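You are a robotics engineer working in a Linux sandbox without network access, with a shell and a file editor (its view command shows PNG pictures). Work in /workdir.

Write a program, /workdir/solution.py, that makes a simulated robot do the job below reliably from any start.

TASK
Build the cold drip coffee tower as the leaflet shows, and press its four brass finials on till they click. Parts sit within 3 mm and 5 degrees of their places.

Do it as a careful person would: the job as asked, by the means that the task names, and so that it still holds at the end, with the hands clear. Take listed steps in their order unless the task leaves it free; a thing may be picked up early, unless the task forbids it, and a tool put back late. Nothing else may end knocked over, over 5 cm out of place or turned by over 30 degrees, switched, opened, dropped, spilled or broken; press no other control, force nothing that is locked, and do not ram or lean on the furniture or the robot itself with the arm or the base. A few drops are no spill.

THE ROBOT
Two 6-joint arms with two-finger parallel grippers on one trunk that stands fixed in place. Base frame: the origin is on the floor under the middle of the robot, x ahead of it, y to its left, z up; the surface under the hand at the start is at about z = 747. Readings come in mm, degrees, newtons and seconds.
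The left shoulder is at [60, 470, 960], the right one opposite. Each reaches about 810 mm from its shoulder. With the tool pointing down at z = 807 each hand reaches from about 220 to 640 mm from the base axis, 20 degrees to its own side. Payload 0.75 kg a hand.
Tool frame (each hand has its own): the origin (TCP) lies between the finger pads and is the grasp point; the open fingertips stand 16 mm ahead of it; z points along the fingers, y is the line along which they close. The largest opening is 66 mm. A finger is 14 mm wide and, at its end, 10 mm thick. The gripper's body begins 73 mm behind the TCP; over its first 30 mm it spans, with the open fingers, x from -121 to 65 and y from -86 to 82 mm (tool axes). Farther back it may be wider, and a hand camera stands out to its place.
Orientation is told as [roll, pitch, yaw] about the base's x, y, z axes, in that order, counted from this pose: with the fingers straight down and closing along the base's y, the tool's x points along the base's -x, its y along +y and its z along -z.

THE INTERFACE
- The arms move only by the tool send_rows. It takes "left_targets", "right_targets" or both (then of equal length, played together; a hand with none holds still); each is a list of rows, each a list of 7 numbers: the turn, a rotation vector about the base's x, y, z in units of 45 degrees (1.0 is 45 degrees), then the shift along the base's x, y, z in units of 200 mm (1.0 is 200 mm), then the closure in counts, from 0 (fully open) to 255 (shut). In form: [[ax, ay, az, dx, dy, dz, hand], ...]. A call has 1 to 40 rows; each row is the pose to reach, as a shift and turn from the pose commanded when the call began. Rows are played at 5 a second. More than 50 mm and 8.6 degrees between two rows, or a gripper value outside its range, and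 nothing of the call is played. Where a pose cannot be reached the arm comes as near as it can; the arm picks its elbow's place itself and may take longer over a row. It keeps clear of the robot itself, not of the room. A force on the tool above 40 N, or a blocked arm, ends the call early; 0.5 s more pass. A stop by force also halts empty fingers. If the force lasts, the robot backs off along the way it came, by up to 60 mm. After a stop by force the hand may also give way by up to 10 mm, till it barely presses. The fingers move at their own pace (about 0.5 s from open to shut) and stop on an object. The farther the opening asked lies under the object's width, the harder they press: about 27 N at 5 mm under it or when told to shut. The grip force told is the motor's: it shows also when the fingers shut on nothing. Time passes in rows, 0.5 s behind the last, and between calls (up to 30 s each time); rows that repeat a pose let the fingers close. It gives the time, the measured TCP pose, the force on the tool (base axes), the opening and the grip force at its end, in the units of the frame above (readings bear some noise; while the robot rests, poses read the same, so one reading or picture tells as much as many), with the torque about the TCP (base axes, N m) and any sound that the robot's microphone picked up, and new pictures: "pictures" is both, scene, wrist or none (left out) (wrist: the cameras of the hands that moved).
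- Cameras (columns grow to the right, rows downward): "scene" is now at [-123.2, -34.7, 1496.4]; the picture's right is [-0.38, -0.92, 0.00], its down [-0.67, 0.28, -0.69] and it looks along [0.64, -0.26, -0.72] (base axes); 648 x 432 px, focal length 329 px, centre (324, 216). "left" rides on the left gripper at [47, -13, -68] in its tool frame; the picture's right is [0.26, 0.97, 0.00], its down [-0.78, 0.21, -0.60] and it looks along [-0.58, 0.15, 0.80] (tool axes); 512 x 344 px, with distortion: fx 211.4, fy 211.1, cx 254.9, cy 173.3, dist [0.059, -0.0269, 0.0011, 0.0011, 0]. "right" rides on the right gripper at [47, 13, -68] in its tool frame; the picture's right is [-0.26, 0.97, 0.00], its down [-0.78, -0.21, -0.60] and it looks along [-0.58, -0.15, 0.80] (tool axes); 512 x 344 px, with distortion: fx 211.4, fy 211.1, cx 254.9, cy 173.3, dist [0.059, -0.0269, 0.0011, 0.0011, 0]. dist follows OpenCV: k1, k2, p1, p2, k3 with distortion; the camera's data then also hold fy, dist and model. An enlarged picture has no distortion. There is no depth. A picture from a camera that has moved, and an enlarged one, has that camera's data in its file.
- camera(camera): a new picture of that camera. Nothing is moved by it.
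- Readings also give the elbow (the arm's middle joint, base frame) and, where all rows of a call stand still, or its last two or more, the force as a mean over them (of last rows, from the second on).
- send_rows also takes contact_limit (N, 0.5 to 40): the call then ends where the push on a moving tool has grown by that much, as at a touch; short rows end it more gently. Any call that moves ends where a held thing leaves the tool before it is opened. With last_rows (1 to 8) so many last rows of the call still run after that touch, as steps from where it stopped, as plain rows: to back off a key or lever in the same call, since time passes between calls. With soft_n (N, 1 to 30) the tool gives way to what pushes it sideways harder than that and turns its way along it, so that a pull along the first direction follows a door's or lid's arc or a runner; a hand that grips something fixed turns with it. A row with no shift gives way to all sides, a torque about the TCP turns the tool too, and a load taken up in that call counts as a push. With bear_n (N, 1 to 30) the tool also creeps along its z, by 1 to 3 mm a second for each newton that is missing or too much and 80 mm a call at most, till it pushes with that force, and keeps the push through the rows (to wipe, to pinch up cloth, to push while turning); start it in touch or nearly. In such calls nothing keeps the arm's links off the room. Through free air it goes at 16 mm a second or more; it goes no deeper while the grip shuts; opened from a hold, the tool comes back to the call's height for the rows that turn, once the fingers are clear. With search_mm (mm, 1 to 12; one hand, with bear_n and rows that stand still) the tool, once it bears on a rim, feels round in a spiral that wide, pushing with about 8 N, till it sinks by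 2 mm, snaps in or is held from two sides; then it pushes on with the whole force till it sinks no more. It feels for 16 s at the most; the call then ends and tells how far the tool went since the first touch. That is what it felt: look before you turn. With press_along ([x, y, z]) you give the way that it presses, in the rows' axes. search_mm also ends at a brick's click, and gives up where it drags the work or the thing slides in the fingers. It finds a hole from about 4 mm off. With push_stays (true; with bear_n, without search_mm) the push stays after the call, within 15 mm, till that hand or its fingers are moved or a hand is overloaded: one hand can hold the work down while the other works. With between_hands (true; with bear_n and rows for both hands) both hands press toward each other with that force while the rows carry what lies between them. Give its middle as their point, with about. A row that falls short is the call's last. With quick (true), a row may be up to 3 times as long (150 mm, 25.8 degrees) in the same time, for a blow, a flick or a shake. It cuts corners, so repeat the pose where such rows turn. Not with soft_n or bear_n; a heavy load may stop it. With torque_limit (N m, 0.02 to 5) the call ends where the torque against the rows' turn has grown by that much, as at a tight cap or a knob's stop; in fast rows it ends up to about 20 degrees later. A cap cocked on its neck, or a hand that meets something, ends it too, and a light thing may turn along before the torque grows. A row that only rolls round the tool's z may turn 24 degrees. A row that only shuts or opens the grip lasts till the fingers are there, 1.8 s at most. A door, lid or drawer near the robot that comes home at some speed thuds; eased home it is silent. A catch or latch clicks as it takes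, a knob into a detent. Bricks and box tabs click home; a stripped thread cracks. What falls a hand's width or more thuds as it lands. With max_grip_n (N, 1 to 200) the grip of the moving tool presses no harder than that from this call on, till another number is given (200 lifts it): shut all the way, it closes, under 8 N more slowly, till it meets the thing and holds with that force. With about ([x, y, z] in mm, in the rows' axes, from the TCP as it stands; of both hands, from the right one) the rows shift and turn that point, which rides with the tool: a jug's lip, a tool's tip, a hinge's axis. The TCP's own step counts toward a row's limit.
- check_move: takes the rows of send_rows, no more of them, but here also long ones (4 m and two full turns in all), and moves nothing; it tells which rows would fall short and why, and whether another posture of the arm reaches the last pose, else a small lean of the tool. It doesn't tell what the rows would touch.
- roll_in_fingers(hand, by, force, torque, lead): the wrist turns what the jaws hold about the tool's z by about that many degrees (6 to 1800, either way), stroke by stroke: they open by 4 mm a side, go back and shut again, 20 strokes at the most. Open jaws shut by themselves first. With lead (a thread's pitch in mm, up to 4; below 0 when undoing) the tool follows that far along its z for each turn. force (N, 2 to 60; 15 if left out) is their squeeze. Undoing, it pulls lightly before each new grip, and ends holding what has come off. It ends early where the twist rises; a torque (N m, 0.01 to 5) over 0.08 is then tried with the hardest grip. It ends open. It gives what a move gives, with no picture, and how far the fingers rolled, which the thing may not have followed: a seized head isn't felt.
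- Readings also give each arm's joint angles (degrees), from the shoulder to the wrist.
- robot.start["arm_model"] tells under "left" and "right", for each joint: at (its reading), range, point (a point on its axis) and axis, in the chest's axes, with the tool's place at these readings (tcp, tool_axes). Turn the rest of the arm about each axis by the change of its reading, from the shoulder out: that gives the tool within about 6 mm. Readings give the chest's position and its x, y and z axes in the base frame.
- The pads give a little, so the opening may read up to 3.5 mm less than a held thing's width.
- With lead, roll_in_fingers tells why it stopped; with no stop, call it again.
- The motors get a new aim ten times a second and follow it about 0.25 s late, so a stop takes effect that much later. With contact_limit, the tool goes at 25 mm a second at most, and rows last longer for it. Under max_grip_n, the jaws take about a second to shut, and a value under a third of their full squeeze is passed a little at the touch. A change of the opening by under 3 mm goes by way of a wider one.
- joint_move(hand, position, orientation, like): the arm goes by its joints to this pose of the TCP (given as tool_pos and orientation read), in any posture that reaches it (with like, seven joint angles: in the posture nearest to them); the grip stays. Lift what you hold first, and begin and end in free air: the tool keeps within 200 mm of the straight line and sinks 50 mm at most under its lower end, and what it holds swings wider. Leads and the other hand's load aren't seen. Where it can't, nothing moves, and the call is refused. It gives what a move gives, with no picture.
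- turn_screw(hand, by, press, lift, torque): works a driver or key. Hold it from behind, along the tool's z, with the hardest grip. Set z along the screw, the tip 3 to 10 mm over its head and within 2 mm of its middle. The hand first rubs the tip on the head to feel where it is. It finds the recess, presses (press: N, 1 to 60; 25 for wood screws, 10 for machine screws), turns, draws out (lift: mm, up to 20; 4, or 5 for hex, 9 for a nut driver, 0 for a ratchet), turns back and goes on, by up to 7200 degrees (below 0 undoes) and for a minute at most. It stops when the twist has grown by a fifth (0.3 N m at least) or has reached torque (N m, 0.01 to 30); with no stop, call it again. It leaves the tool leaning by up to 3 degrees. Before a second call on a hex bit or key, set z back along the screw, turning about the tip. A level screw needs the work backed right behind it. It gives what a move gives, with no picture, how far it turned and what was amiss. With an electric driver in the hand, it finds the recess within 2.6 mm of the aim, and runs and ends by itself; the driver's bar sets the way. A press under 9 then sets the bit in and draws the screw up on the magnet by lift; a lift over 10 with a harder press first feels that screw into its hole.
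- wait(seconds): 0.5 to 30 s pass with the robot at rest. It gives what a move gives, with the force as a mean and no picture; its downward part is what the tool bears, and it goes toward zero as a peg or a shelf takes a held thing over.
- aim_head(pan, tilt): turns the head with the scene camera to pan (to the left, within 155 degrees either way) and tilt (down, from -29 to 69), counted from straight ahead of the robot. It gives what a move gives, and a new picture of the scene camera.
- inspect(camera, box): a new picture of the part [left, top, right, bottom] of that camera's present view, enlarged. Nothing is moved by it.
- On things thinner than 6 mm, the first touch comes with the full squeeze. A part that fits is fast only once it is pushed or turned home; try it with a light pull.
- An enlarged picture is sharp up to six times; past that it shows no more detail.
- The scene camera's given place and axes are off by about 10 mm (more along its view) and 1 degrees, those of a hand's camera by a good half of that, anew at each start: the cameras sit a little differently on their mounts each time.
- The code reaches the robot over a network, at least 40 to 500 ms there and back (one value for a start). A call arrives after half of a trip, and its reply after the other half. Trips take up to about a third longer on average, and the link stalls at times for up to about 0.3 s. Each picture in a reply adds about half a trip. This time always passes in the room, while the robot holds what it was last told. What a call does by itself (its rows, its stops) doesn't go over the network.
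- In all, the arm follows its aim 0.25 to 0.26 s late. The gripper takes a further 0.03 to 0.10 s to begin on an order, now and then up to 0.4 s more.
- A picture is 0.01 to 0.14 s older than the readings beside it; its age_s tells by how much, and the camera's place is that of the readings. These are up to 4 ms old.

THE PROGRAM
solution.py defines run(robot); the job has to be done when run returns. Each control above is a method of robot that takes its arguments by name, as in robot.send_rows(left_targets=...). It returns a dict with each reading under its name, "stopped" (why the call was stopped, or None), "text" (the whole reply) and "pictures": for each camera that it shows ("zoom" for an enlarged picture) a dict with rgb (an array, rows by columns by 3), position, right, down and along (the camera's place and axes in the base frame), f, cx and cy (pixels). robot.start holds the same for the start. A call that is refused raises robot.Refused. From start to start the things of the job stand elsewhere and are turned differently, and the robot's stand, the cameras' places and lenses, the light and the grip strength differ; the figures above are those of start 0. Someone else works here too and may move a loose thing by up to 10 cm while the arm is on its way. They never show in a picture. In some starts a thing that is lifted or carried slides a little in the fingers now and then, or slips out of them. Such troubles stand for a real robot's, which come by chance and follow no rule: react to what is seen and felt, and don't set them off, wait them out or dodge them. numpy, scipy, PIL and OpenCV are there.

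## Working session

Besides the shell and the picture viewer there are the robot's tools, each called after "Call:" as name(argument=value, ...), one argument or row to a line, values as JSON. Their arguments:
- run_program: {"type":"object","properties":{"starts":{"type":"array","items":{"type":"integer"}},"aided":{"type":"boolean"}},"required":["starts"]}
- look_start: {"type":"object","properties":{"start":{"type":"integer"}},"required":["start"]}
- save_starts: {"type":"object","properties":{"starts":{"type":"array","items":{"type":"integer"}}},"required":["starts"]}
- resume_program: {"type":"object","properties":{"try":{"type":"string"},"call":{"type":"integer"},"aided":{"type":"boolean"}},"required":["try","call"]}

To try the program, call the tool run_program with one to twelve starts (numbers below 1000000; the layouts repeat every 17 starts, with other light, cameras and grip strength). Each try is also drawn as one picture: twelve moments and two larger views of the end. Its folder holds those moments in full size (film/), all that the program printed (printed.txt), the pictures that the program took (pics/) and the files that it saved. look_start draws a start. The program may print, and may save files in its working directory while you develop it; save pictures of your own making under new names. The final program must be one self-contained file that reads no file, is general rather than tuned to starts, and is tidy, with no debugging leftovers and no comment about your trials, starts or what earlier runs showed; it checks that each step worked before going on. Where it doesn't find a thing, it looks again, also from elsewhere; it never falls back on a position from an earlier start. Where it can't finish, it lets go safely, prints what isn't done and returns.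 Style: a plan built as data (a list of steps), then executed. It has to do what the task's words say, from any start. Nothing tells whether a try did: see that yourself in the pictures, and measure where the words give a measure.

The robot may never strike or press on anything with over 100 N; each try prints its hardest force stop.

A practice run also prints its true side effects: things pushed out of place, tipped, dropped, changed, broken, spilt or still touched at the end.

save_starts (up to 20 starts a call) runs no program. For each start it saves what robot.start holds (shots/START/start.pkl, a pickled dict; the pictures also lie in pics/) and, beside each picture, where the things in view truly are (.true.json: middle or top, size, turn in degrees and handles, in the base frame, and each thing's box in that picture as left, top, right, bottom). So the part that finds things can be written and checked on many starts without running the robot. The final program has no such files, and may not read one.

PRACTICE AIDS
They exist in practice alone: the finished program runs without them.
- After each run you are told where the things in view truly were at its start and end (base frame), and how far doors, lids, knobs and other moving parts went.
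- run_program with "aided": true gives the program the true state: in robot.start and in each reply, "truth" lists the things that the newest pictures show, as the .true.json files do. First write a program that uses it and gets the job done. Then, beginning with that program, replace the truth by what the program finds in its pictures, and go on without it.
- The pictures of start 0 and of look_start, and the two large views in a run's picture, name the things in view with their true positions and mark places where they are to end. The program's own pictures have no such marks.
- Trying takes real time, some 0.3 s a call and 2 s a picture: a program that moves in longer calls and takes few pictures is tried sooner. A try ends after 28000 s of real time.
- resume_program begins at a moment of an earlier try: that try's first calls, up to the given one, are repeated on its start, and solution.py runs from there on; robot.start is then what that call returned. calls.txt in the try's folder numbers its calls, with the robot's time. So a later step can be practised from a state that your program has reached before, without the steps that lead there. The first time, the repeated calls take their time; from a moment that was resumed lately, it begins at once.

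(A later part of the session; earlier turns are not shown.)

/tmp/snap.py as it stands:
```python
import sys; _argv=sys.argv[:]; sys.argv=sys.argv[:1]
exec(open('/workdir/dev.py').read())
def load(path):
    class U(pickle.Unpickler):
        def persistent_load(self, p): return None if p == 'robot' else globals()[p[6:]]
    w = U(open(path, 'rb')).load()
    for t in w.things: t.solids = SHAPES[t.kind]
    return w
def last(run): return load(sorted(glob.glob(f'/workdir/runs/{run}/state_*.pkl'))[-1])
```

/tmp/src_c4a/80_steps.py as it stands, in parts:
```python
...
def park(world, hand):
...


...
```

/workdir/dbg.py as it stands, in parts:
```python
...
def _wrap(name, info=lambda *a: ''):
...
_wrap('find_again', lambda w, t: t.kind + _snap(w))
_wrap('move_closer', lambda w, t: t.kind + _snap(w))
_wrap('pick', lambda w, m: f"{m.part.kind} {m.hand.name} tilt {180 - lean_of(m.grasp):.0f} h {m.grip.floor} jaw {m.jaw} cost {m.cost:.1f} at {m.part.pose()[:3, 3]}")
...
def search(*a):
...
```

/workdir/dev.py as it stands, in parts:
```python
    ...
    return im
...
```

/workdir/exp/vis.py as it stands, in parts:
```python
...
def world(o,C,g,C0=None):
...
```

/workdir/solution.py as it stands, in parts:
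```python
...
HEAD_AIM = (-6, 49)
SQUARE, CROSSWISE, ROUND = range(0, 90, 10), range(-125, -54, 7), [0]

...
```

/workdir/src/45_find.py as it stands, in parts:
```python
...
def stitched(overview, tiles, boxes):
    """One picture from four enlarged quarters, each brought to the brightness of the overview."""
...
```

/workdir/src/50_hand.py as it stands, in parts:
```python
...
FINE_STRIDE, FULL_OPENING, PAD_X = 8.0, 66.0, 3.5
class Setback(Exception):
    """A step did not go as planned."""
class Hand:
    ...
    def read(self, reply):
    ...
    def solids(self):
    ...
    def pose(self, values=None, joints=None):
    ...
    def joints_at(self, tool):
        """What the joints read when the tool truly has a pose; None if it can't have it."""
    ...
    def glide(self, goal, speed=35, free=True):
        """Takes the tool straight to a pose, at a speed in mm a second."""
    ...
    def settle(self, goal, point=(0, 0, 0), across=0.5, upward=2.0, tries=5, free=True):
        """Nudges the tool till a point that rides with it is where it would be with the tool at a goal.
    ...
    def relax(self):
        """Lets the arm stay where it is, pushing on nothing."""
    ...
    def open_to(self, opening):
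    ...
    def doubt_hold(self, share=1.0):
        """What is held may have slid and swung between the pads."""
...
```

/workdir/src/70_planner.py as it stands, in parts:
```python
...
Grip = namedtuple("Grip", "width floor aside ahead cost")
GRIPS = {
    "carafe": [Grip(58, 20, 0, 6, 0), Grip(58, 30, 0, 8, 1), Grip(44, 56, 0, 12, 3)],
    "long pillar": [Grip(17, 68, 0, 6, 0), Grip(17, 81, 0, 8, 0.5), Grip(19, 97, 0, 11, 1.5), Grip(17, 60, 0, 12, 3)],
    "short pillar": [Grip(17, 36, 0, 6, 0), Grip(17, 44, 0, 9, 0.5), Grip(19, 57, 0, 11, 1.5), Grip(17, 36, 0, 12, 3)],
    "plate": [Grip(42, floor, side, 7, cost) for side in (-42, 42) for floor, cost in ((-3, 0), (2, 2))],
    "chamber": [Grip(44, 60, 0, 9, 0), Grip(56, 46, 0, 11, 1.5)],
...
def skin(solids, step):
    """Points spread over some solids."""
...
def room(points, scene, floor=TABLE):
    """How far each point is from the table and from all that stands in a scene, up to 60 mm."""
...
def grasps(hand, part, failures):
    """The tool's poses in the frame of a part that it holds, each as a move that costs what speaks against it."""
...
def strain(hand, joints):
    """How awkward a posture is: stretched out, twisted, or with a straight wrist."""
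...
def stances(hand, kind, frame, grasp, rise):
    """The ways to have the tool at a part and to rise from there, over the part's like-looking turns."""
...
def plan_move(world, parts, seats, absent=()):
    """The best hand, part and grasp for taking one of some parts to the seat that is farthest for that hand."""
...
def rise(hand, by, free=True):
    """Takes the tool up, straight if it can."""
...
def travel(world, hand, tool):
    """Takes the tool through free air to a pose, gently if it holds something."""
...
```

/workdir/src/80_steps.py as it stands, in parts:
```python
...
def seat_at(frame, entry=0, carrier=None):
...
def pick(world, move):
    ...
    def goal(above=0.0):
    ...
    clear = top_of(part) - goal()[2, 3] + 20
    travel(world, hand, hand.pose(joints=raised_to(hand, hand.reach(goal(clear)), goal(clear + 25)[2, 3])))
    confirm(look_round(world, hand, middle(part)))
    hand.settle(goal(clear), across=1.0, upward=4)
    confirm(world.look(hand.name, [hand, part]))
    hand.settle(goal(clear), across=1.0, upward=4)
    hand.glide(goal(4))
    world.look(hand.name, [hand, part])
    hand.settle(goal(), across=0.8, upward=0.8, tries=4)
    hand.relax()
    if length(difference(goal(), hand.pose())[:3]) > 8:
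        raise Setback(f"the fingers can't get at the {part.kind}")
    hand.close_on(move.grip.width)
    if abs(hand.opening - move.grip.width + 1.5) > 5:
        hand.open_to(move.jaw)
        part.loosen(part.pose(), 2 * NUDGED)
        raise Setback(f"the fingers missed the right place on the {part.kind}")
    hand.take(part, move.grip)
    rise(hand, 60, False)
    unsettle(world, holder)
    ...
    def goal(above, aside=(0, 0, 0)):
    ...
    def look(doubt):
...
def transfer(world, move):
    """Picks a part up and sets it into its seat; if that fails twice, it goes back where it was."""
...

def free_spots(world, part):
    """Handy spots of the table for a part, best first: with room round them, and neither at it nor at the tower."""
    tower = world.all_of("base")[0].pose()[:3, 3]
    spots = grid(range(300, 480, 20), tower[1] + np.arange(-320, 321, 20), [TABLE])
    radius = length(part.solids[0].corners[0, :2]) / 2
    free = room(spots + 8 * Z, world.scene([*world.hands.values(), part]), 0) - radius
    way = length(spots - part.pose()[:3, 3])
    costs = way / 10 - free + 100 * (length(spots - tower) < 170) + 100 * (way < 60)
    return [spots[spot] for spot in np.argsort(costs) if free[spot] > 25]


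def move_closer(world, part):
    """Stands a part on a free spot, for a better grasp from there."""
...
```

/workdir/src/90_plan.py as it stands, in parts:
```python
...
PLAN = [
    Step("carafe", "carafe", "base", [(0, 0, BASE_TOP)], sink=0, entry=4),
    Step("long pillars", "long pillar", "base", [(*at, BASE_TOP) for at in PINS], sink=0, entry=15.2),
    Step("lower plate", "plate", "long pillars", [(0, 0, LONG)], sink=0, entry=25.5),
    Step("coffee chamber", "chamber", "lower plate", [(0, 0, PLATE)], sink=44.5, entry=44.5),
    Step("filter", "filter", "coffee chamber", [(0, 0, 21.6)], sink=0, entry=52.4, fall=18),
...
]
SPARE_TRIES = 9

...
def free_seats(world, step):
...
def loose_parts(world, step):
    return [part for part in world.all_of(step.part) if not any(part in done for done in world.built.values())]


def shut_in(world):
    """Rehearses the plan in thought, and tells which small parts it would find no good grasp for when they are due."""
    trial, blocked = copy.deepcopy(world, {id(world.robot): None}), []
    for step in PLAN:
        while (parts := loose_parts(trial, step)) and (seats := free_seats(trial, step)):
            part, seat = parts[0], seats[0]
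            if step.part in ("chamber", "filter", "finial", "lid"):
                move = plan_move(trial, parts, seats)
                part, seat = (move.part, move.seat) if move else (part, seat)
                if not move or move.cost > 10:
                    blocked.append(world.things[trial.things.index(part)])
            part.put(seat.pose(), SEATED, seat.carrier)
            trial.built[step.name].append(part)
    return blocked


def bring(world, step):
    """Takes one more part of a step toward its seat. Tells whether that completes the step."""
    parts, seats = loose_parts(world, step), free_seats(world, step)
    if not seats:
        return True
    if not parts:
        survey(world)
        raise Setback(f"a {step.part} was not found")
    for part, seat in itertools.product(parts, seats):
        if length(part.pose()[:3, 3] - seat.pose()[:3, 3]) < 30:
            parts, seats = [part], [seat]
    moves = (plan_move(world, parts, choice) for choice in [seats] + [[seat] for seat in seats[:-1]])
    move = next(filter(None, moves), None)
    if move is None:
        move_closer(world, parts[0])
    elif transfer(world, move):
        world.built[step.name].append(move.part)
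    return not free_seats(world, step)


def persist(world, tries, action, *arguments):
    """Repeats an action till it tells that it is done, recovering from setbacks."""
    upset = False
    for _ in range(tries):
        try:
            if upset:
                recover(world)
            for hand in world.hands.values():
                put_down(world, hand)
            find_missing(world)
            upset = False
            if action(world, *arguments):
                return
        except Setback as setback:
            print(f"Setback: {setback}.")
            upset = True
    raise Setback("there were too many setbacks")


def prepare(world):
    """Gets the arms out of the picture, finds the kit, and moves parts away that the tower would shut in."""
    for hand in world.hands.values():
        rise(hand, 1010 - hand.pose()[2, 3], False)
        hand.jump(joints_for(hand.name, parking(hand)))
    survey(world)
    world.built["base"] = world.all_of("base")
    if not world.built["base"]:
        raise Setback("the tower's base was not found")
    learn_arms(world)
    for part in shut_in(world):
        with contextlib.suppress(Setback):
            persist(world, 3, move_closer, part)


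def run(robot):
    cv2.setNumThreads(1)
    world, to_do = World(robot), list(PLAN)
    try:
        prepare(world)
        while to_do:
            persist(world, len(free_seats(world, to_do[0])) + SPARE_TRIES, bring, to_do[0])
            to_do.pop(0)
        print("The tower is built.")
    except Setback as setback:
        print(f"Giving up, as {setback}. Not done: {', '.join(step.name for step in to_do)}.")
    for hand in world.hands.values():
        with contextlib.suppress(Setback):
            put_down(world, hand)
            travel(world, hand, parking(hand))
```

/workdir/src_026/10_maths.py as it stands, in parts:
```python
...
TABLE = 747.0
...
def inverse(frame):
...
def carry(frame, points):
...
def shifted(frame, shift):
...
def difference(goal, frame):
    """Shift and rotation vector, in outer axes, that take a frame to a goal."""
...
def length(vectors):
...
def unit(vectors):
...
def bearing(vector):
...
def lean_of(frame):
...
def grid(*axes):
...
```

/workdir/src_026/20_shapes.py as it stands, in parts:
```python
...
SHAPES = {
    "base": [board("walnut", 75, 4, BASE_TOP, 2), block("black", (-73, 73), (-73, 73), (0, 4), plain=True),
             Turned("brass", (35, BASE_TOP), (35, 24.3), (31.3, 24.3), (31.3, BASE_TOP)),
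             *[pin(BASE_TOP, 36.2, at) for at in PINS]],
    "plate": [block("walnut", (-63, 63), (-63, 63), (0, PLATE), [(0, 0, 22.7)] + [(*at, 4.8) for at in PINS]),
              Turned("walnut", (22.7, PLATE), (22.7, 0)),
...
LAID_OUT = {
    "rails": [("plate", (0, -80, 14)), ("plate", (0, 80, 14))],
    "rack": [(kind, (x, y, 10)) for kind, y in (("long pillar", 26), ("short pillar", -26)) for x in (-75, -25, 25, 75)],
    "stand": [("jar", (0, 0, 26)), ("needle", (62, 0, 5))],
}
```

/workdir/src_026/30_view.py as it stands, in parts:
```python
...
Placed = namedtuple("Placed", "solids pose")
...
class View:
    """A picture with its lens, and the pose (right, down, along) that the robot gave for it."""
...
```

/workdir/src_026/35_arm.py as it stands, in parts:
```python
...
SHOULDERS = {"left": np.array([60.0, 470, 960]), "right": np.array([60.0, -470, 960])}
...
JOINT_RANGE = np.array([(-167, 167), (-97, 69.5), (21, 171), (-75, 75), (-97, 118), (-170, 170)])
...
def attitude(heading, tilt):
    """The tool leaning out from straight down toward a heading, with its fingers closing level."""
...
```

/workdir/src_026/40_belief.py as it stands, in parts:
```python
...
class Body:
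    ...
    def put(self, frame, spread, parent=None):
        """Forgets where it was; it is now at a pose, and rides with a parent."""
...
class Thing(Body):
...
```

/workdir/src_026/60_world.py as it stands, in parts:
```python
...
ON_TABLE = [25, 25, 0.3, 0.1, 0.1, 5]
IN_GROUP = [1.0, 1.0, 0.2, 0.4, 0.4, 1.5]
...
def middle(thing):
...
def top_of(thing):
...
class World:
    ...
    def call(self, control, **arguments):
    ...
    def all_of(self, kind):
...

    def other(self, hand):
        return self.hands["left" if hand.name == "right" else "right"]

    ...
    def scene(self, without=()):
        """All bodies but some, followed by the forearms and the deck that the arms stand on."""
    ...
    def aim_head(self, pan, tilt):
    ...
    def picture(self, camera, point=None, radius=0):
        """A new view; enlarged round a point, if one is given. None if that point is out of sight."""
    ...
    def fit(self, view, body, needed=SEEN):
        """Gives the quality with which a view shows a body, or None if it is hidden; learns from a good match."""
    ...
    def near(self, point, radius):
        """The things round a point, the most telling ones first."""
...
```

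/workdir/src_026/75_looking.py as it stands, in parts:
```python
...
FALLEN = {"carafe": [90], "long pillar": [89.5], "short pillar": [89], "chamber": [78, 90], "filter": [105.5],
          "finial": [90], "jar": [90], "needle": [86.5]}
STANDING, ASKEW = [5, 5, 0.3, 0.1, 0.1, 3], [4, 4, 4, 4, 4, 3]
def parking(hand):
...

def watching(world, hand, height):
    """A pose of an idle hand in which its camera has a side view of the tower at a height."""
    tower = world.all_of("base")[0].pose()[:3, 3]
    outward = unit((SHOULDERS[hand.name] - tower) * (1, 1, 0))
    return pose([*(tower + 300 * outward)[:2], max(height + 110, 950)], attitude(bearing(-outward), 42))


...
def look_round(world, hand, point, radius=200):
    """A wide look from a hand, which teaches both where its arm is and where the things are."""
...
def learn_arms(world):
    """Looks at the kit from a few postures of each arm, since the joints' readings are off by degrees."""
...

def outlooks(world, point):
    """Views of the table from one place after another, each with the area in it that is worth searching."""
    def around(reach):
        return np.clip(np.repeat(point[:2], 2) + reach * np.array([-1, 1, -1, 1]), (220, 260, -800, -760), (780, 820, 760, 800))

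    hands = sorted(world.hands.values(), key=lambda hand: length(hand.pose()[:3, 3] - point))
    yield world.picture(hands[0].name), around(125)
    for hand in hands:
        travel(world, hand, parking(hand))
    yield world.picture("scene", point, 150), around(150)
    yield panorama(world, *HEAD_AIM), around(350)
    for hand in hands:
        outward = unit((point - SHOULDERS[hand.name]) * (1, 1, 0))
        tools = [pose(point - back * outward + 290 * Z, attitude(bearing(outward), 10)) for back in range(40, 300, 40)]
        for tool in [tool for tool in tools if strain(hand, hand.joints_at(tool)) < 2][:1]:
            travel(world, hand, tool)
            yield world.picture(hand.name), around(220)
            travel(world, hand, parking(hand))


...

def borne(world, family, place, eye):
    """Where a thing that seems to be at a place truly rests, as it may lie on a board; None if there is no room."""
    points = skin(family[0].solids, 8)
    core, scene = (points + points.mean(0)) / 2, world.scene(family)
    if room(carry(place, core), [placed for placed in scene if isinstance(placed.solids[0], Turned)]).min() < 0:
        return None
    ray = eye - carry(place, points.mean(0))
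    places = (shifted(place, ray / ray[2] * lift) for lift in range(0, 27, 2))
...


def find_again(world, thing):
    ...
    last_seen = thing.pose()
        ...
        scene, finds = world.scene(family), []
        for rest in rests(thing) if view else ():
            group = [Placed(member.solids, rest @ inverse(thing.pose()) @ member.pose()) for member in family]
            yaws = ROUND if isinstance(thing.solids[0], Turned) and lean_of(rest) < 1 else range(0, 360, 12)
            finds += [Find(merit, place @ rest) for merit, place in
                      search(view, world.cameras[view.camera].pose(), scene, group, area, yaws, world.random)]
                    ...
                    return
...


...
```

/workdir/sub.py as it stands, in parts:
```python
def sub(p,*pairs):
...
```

View /workdir/pics/ov.jpg

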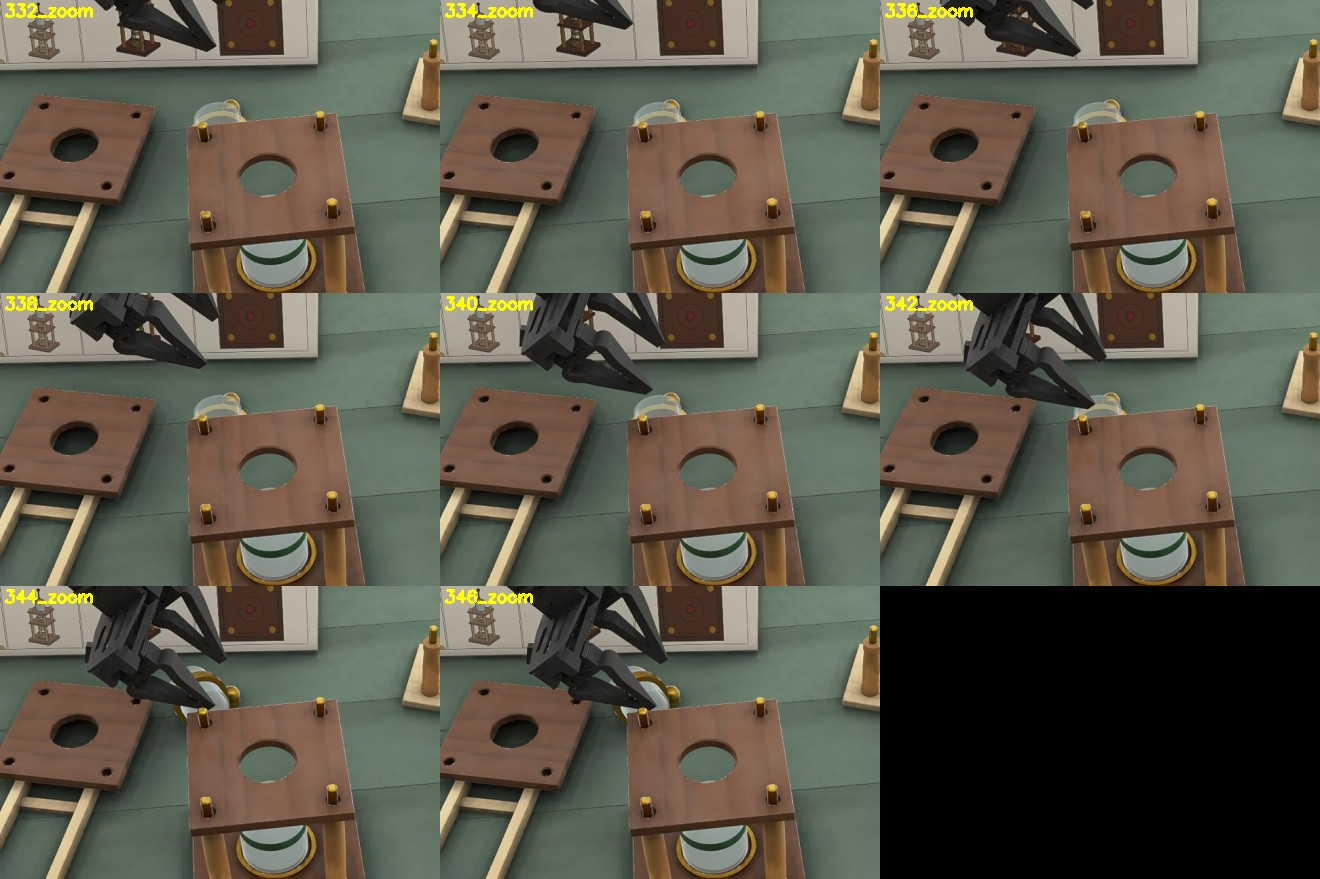

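```bash
cd /workdir
cat > /tmp/a.py <<'E'
exec(open('/tmp/snap.py').read())
r=pickle.load(open('/workdir/shots/0/start.pkl','rb'))
am=r['arm_model']['right']
print([ (j['range']) for j in (am['joints'] if 'joints' in am else am)])
w=load('/workdir/runs/026_start127/state_0359.pkl'); w.failures=[]; c=w.all_of('chamber')[0]
print(w.belief.mean[w.hands['right'].own[:9]])
for lim in (69.5,70.5,71.5):
  JOINT_RANGE[1,1]=lim
  for g in (Grip(44,21,0,11,0),Grip(10,2,0,12,0),Grip(56,46,0,13,0)):
    GRIPS['chamber']=[g]
    m=plan_move(w,[c],[seat_at(c.pose())]); print(lim,g,m and (m.cost,m.hand.name,m.tilt,m.hand.joints_at(c.pose()@m.grasp)))
E
python3 /tmp/a.py
```

```text
Traceback (most recent call last):
  File "/tmp/a.py", line 4, in <module>
    print([ (j['range']) for j in (am['joints'] if 'joints' in am else am)])
             ~^^^^^^^^^
TypeError: string indices must be integers, not 'str'
```

```bash
cd /workdir; sed -i "s/^print(\[ (j.*/print(am)/" /tmp/a.py; python3 /tmp/a.py | cut -c1-1500
```

```text
{'at': [14.64, -0.85, 0.0, 97.47, 0.04, 83.95, 14.53], 'range': [[-175.0, 175.0], [-104.0, 70.0], [0.0, 0.0], [2.0, 178.0], [-175.0, 175.0], [-105.0, 126.0], [-175.0, 175.0]], 'point': [[60.0, -470.0, -48.0], [60.0, -470.0, 0.0], [60.0, -470.0, 0.0], [113.3, -456.1, 300.8], [305.5, -405.9, 277.8], [401.6, -380.8, 266.2], [400.6, -381.0, 161.5]], 'axis': [[0.0, 0.0, 1.0], [-0.2527, 0.9675, 0.0], [0.0, 0.0, 0.0], [-0.2527, 0.9675, 0.0], [0.9611, 0.251, -0.1154], [-0.2526, 0.9676, 0.0006], [-0.0098, -0.0019, -1.0]], 'slides': [False, False, False, False, False, False, False], 'tcp': [399.7, -381.1, 66.5], 'tool_axes': [[-1.0, -0.0011, 0.009], [-0.0011, 1.0, -0.0019], [-0.009, -0.0019, -1.0]]}
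[ 0.41 -0.33  0.06 -0.12 -1.43 -1.06 -3.42 -1.79 -0.32]
69.5 Grip(width=44, floor=21, aside=0, ahead=11, cost=0) None
69.5 Grip(width=10, floor=2, aside=0, ahead=12, cost=0) None
69.5 Grip(width=56, floor=46, aside=0, ahead=13, cost=0) None
70.5 Grip(width=44, floor=21, aside=0, ahead=11, cost=0) None
70.5 Grip(width=10, floor=2, aside=0, ahead=12, cost=0) None
70.5 Grip(width=56, floor=46, aside=0, ahead=13, cost=0) None
71.5 Grip(width=44, floor=21, aside=0, ahead=11, cost=0) None
71.5 Grip(width=10, floor=2, aside=0, ahead=12, cost=0) None
71.5 Grip(width=56, floor=46, aside=0, ahead=13, cost=0) None
```

```bash
cd /workdir; cat > src/65_survey.py <<'E'


# ---------------------------------------------------------------- the survey of the table

WORKPLACE = (230, 800, -660, 600)
HEAD_AIMS = [(-6, 49), (15, 50), (-25, 50), (-6, 42)]
SQUARE, CROSSWISE, ROUND = range(0, 90, 10), range(-125, -54, 7), [0]

# What to look for: kind, number, the yaws that it may have, and where it may be.
BOARDS = [
    ("base", 1, SQUARE, WORKPLACE),
    ("stand", 1, CROSSWISE, WORKPLACE),
    ("rails", 1, CROSSWISE, WORKPLACE),
    ("rack", 1, CROSSWISE, WORKPLACE),
]
KIT = BOARDS + [
    ("carafe", 1, ROUND, WORKPLACE),
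    ("chamber", 1, ROUND, WORKPLACE),
    ("lid", 1, ROUND, WORKPLACE),
    ("filter", 1, ROUND, WORKPLACE),
    ("finial", 4, ROUND, WORKPLACE),
    ("leaflet", 1, range(-120, -59, 5), (580, 820, -150, 450)),
]


def merit_needed(kind):
    """Finials have look-alikes among other brass ware, and the leaflet only matters as an obstacle."""
    return {"finial": 0.62, "leaflet": 0}.get(kind, 0.42)


def around(point, reach):
    """The area of the table round a point."""
    area = np.repeat(point[:2], 2) + reach * np.array([-1, 1, -1, 1])
    return np.clip(area, (220, 260, -800, -760), (780, 820, 760, 800))


def panorama(world, pan, tilt):
    """A sharp view of the table from the head, put together from four enlargements."""
    overview = world.aim_head(pan, tilt)
    step, (x, y) = round(overview["f"] * 0.24), world.lenses["scene"].size // 2
    boxes = [[int(x + 3 * step * (i - 1)), int(y + 2 * step * (j - 1)), int(x + 3 * step * i), int(y + 2 * step * j)]
             for j in (0, 1) for i in (0, 1)]
    tiles = [world.call("inspect", camera="scene", box=box)["pictures"]["zoom"] for box in boxes]
    return View("scene", stitched(overview, tiles, boxes))


def enter(world, view, kind, place):
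    """Adds a thing that was found, with those laid out on it, and fits them to the view."""
    things = [Thing(world.belief, kind, place, ON_TABLE)]
    things += [Thing(world.belief, name, pose(at), IN_GROUP, things[0]) for name, at in LAID_OUT.get(kind, [])]
    world.things += things
    for thing in things[1:] + things[:1]:
        if thing.kind not in ("leaflet", "rails"):
            world.fit(view, thing)


def lacking(world, kit=KIT):
    return [entry for entry in kit if len(world.all_of(entry[0])) < entry[1]]


def take_stock(world, view, area=None):
    """Enters what a view shows of the things that were not found yet."""
    for kind, count, yaws, usual_area in lacking(world):
        group = [Placed(SHAPES[name], pose(at)) for name, at in [(kind, (0, 0, 0))] + LAID_OUT.get(kind, [])]
        for merit, place in search(view, world.cameras[view.camera].pose(), world.scene(), group,
                                   usual_area if area is None else area, yaws, world.random, 8 + 3 * count):
            known = [length((thing.pose() - place)[:3, 3]) for thing in world.all_of(kind)]
            if merit > merit_needed(kind) and len(known) < count and min(known, default=np.inf) > 18:
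                enter(world, view, kind, place)


def survey(world):
    """Finds the kit from the head, which turns further while a board is lacking."""
    for aim in HEAD_AIMS:
        take_stock(world, panorama(world, *aim))
        if not lacking(world, BOARDS):
            break
    if aim != HEAD_AIMS[0]:
        world.aim_head(*HEAD_AIMS[0])
E
cat > /tmp/p.py <<'E'
exec(open('/workdir/sub.py').read())
s=open('/workdir/src/75_looking.py').read()
a=s.index('def outlooks'); b=s.index('def borne')
s=s[:a]+'''def views_from_above(world, points):
    """For each of some points of the table, the view of each hand that gets near, with the area to search in it."""
    for point in points:
        for hand in sorted(world.hands.values(), key=lambda hand: length(SHOULDERS[hand.name] - point)):
            outward = unit((point - SHOULDERS[hand.name]) * (1, 1, 0))
            tools = (pose(point - back * outward + 290 * Z, attitude(bearing(outward), 10)) for back in range(40, 300, 40))
            tool = next((tool for tool in tools if strain(hand, hand.joints_at(tool)) < 2), None)
            if tool is not None:
                park(world, world.other(hand))
                travel(world, hand, tool)
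                look_round(world, hand, point)
                if view := world.picture(hand.name, point, 190):
                    yield view, around(point, 190)


def hideouts(world):
    """The points of the table that tall things hide from the head."""
    return [np.r_[middle(thing)[:2] + (60, 0), TABLE] for kind in ("rack", "chamber", "stand", "carafe")
            for thing in world.all_of(kind)]


def find_hidden(world):
    """Looks from the hands for what the head has not found."""
    for view, area in views_from_above(world, hideouts(world)) if lacking(world) else ():
        take_stock(world, view, area)
        if not lacking(world):
            return


def outlooks(world, point):
    """Views from one place after another for something last seen at a point, each with the area to search in it."""
    nearest = min(world.hands.values(), key=lambda hand: length(hand.pose()[:3, 3] - point))
    yield world.picture(nearest.name), around(point, 125)
    for hand in (nearest, world.other(nearest)):
        park(world, hand)
    if view := world.picture("scene", point, 150):
        yield view, around(point, 150)
    yield panorama(world, *HEAD_AIMS[0]), around(point, 350)
    yield from views_from_above(world, [point] + hideouts(world))


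def lying_rests(thing):
    """The poses in which a thing may lie, with its middle over the origin of the table."""
    poses = []
    for lean in FALLEN.get(thing.kind, []):
        points = carry(pose(turn=lean * Y), skin(thing.solids, 3))
        poses.append(pose((-(points[:, 0].min() + points[:, 0].max()) / 2, 0, -points[:, 2].min()), lean * Y))
    return poses


def rests(thing):
    """The poses in which a thing may stand, on the table or its holder, or lie; each with the yaws that differ."""
    levels = {0} | {at[2] for parts in LAID_OUT.values() for kind, at in parts if kind == thing.kind}
    yaws = ROUND if isinstance(thing.solids[0], Turned) else SQUARE if thing.kind in ("base", "plate") else ANY_WAY
    return [(pose(level * Z), yaws) for level in levels] + [(rest, ANY_WAY) for rest in lying_rests(thing)]


'''+s[b:]
open('/workdir/src/75_looking.py','w').write(s)
sub('src/65_survey.py','SQUARE, CROSSWISE, ROUND = range(0, 90, 10), range(-125, -54, 7), [0]','SQUARE, CROSSWISE, ANY_WAY, ROUND = range(0, 90, 10), range(-125, -54, 7), range(0, 360, 12), [0]')
sub('src/75_looking.py',
'''        for rest in rests(thing) if view else ():
''','''        for rest, yaws in rests(thing):
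''',
'''            yaws = ROUND if isinstance(thing.solids[0], Turned) and lean_of(rest) < 1 else range(0, 360, 12)
''','',
'''def watching(''','''def park(world, hand):
    if length((parking(hand) - hand.pose())[:3, 3]) > 40:
        travel(world, hand, parking(hand))


def watching(''')

s=open('/workdir/src/80_steps.py').read()
a=s.index('def free_spots')
s=s[:a]+'''def free_places(world, part, rest):
    """Handy poses on the table for a part in some rest, best first: roomy, and neither at it nor at the tower."""
    tower = world.all_of("base")[0].pose()[:3, 3]
    spots = grid(range(300, 520, 20), tower[1] + np.arange(-340, 341, 20), [TABLE])
    points = spots[:, None] + carry(rest, skin(part.solids, 20))
    free = room(points.reshape(-1, 3), world.scene([*world.hands.values(), part]), 0).reshape(len(spots), -1).min(1)
    way = length(spots - part.pose()[:3, 3])
    costs = way / 10 - free + 100 * (length(spots - tower) < 170) + 100 * (way < 60)
    return [shifted(rest, spots[spot]) for spot in np.argsort(costs) if free[spot] > 20][:24:3]


def places_aside(world, part):
    """Where a part may be left for a while: standing if it can, else lying."""
    if part.kind not in ("jar", "needle"):
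        yield from free_places(world, part, pose())
    for rest, yaw in itertools.product(lying_rests(part)[-1:], (0, 70, -70, 180)):
        yield from free_places(world, part, pose(turn=yaw * Z) @ rest)[:3]


def ease(world, part, absent=()):
    """What it costs to grasp a part and to set it down again just there."""
    move = plan_move(world, [part], [seat_at(part.pose())], absent)
    return move.cost if move else np.inf


def plan_aside(world, part):
    """A move that takes a part to a free place, or None."""
    places = places_aside(world, part) if ease(world, part) < np.inf else ()
    return next(filter(None, (plan_move(world, [part], [seat_at(place)]) for place in places)), None)


def in_the_way(world, part):
    """The few loose things, if any, whose absence would make a part clearly easier to grasp."""
    loose = [thing for thing in world.near(middle(part), 180)
             if thing.kind in GRIPS and thing.kind not in ("jar", "needle") and thing is not part and not world.uses(thing)]
    nearest = sorted(loose, key=lambda thing: length(middle(thing) - middle(part)))[:4]
    groups = [group for count in range(3) for group in itertools.combinations(nearest, count)]
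    return min(groups, key=lambda group: ease(world, part, group) + 3 * len(group))


def set_aside(world, part):
    """Takes a part to a free place, for a better grasp from there or to have it out of the way."""
    move = plan_aside(world, part)
    if move is None:
        raise Setback(f"no way was found to grasp the {part.kind}")
    return transfer(world, move)


def put_down(world, hand):
    """Lowers what a hand can't get rid of otherwise onto a free place, and lets go there."""
    part = hand.held
    if part is None:
        return
    hand.doubt_hold(4)
    world.look(hand.name, [part])
    grasp = inverse(part.pose()) @ hand.pose()
    options = (stances(hand, part.kind, place, grasp, 50) for place in places_aside(world, part))
    for stance, *_ in itertools.islice(filter(None, options), 1):
        tool = hand.pose(joints=stance.joints)
        travel(world, hand, shifted(tool, 40 * Z))
        hand.glide(shifted(tool, -2 * Z), 20, False)
        hand.relax()
        hand.open_to(FULL_OPENING)
        hand.held = None
        part.put(stance.frame, ASKEW)
        rise(hand, top_of(part) - tool[2, 3] + 40)
'''
open('/workdir/src/80_steps.py','w').write(s)
sub('src/80_steps.py','''    hand.settle(goal(), across=0.8, upward=0.8, tries=4)
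    hand.relax()
    if length(difference(goal(), hand.pose())[:3]) > 8:
''','''    for _ in range(3):
        hand.settle(goal(), across=0.8, upward=0.8, tries=4)
        hand.relax()
        if (gap := length((goal() - hand.pose())[:3, 3])) < 3.5:
            break
    if gap > 8:
''')
sub('src/60_world.py','''    def other(self, hand):''','''    def uses(self, thing):
        """Whether a thing is in the tower."""
        return any(thing in parts for parts in self.built.values())

    def other(self, hand):''')
sub('src/90_plan.py',
"if not any(part in done for done in world.built.values())]","if not world.uses(part)]",
'''    for step in PLAN:
        while (parts''','''    for step in PLAN if not lacking(world) else ():
        while (parts''',
'''        survey(world)
        raise Setback(f"a {step.part} was not found")
''','''        for hand in world.hands.values():
            park(world, hand)
        survey(world)
        find_hidden(world)
        raise Setback(f"a {step.part} had not been found")
''',
'''    if move is None:
        move_closer(world, parts[0])
    elif transfer(world, move):
''','''    blockers = in_the_way(world, move.part if move else parts[0]) if not move or move.cost > AWKWARD else ()
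    if detour := next(filter(None, (plan_aside(world, thing) for thing in blockers)), None):
        transfer(world, detour)
    elif move is None:
        set_aside(world, parts[0])
    elif transfer(world, move):
''',
"move.cost > 10:","move.cost > AWKWARD:",
"SPARE_TRIES = 9","SPARE_TRIES, AWKWARD = 9, 10",
'''    learn_arms(world)
''','''    learn_arms(world)
    find_hidden(world)
''',
"persist(world, 3, move_closer, part)","persist(world, 3, set_aside, part)",
"            travel(world, hand, parking(hand))","            park(world, hand)")
sub('dbg.py',"_wrap('move_closer'","_wrap('in_the_way', lambda w, t: t.kind)\n_wrap('find_hidden')\n_wrap('set_aside'")
E
python3 /tmp/p.py; ./build.sh; cat > /tmp/a.py <<'E'
exec(open('/tmp/snap.py').read())
w=load('/workdir/runs/026_start133/state_0053.pkl'); w.failures=[]; c=w.all_of('carafe')[0]
t=time.time(); g=in_the_way(w,c); print([(x.kind,x.pose()[:2,3]) for x in g],ease(w,c),ease(w,c,g),time.time()-t)
def show(m): print(m and (round(m.cost,1),m.hand.name,m.tilt,m.grip,m.seat.pose()[:3,3],m.seat.pose()[:3,2]),round(time.time()-t))
show(plan_move(w,[c],free_seats(w,PLAN[0]),g))
for x in g:
    m=plan_aside(w,x); show(m); x.put(m.seat.pose(),STANDING); show(plan_move(w,[c],free_seats(w,PLAN[0]))); print([(x.kind,x.pose()[:2,3]) for x in in_the_way(w,c)])
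w=load('/workdir/runs/026_start148/state_0289.pkl'); w.failures=[]; c=w.all_of('chamber')[0]
t=time.time(); g=in_the_way(w,c); print([(x.kind,x.pose()[:2,3]) for x in g],ease(w,c),ease(w,c,g),time.time()-t)
m=plan_aside(w,c); show(m); c.put(m.seat.pose(),STANDING); show(plan_move(w,[c],free_seats(w,PLAN[3])))
E
python3 /tmp/a.py
```

```text
2020 solution.py
[('long pillar', array([ 608.35, -255.16])), ('long pillar', array([ 609.5 , -305.16]))] inf 5.268218416188325 29.878458499908447
(np.float64(4.8), 'right', 28, Grip(width=58, floor=30, aside=0, ahead=8, cost=1), array([425.51, -31.43, 767.27]), array([0., 0., 1.])) 32
(np.float64(2.9), 'right', 10, Grip(width=17, floor=81, aside=0, ahead=8, cost=0.5), array([ 360.  , -351.44,  747.  ]), array([0., 0., 1.])) 40
(np.float64(7.3), 'right', 28, Grip(width=58, floor=30, aside=0, ahead=8, cost=1), array([425.51, -31.43, 767.27]), array([0., 0., 1.])) 43
[('long pillar', array([ 609.5 , -305.16]))]
(np.float64(2.3), 'right', 20, Grip(width=17, floor=81, aside=0, ahead=8, cost=0.5), array([ 300.  , -151.44,  747.  ]), array([0., 0., 1.])) 79
(np.float64(4.8), 'right', 28, Grip(width=58, floor=30, aside=0, ahead=8, cost=1), array([425.51, -31.43, 767.27]), array([0., 0., 1.])) 81
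[]
[] 10.2900160566336 10.2900160566336 10.516255378723145
(np.float64(12.4), 'left', 112, Grip(width=56, floor=46, aside=0, ahead=11, cost=1.5), array([ 283.  , -186.21,  775.  ]), array([1., 0., 0.])) 17
(np.float64(6.1), 'right', 79, Grip(width=44, floor=60, aside=0, ahead=9, cost=0), array([426.72,  13.51, 838.34]), array([ 0., -0.,  1.])) 24
```

```bash
cd /workdir && ls && cat build.sh && wc -l src/*
```

```text
__pycache__
build.sh
dbg.py
dev.py
drop.py
exp
mont.py
ov.py
pics
runs
shots
solution.py
src
src_026
start0
sub.py
#!/bin/bash
# build.sh [extra files]: dev build; build.sh final: clean build
cd /workdir
if [ "$1" = final ]; then cat src/[0-9]*.py > solution.py; else cat src/[0-9]*.py dbg.py "$@" > solution.py; fi
python3 -m py_compile solution.py && wc -l solution.py
   80 src/10_maths.py
  197 src/20_shapes.py
  135 src/30_view.py
   51 src/35_arm.py
  146 src/40_belief.py
   84 src/45_find.py
  197 src/50_hand.py
  132 src/60_world.py
   79 src/65_survey.py
  201 src/70_planner.py
  174 src/75_looking.py
  292 src/80_steps.py
  134 src/90_plan.py
 1902 total
```

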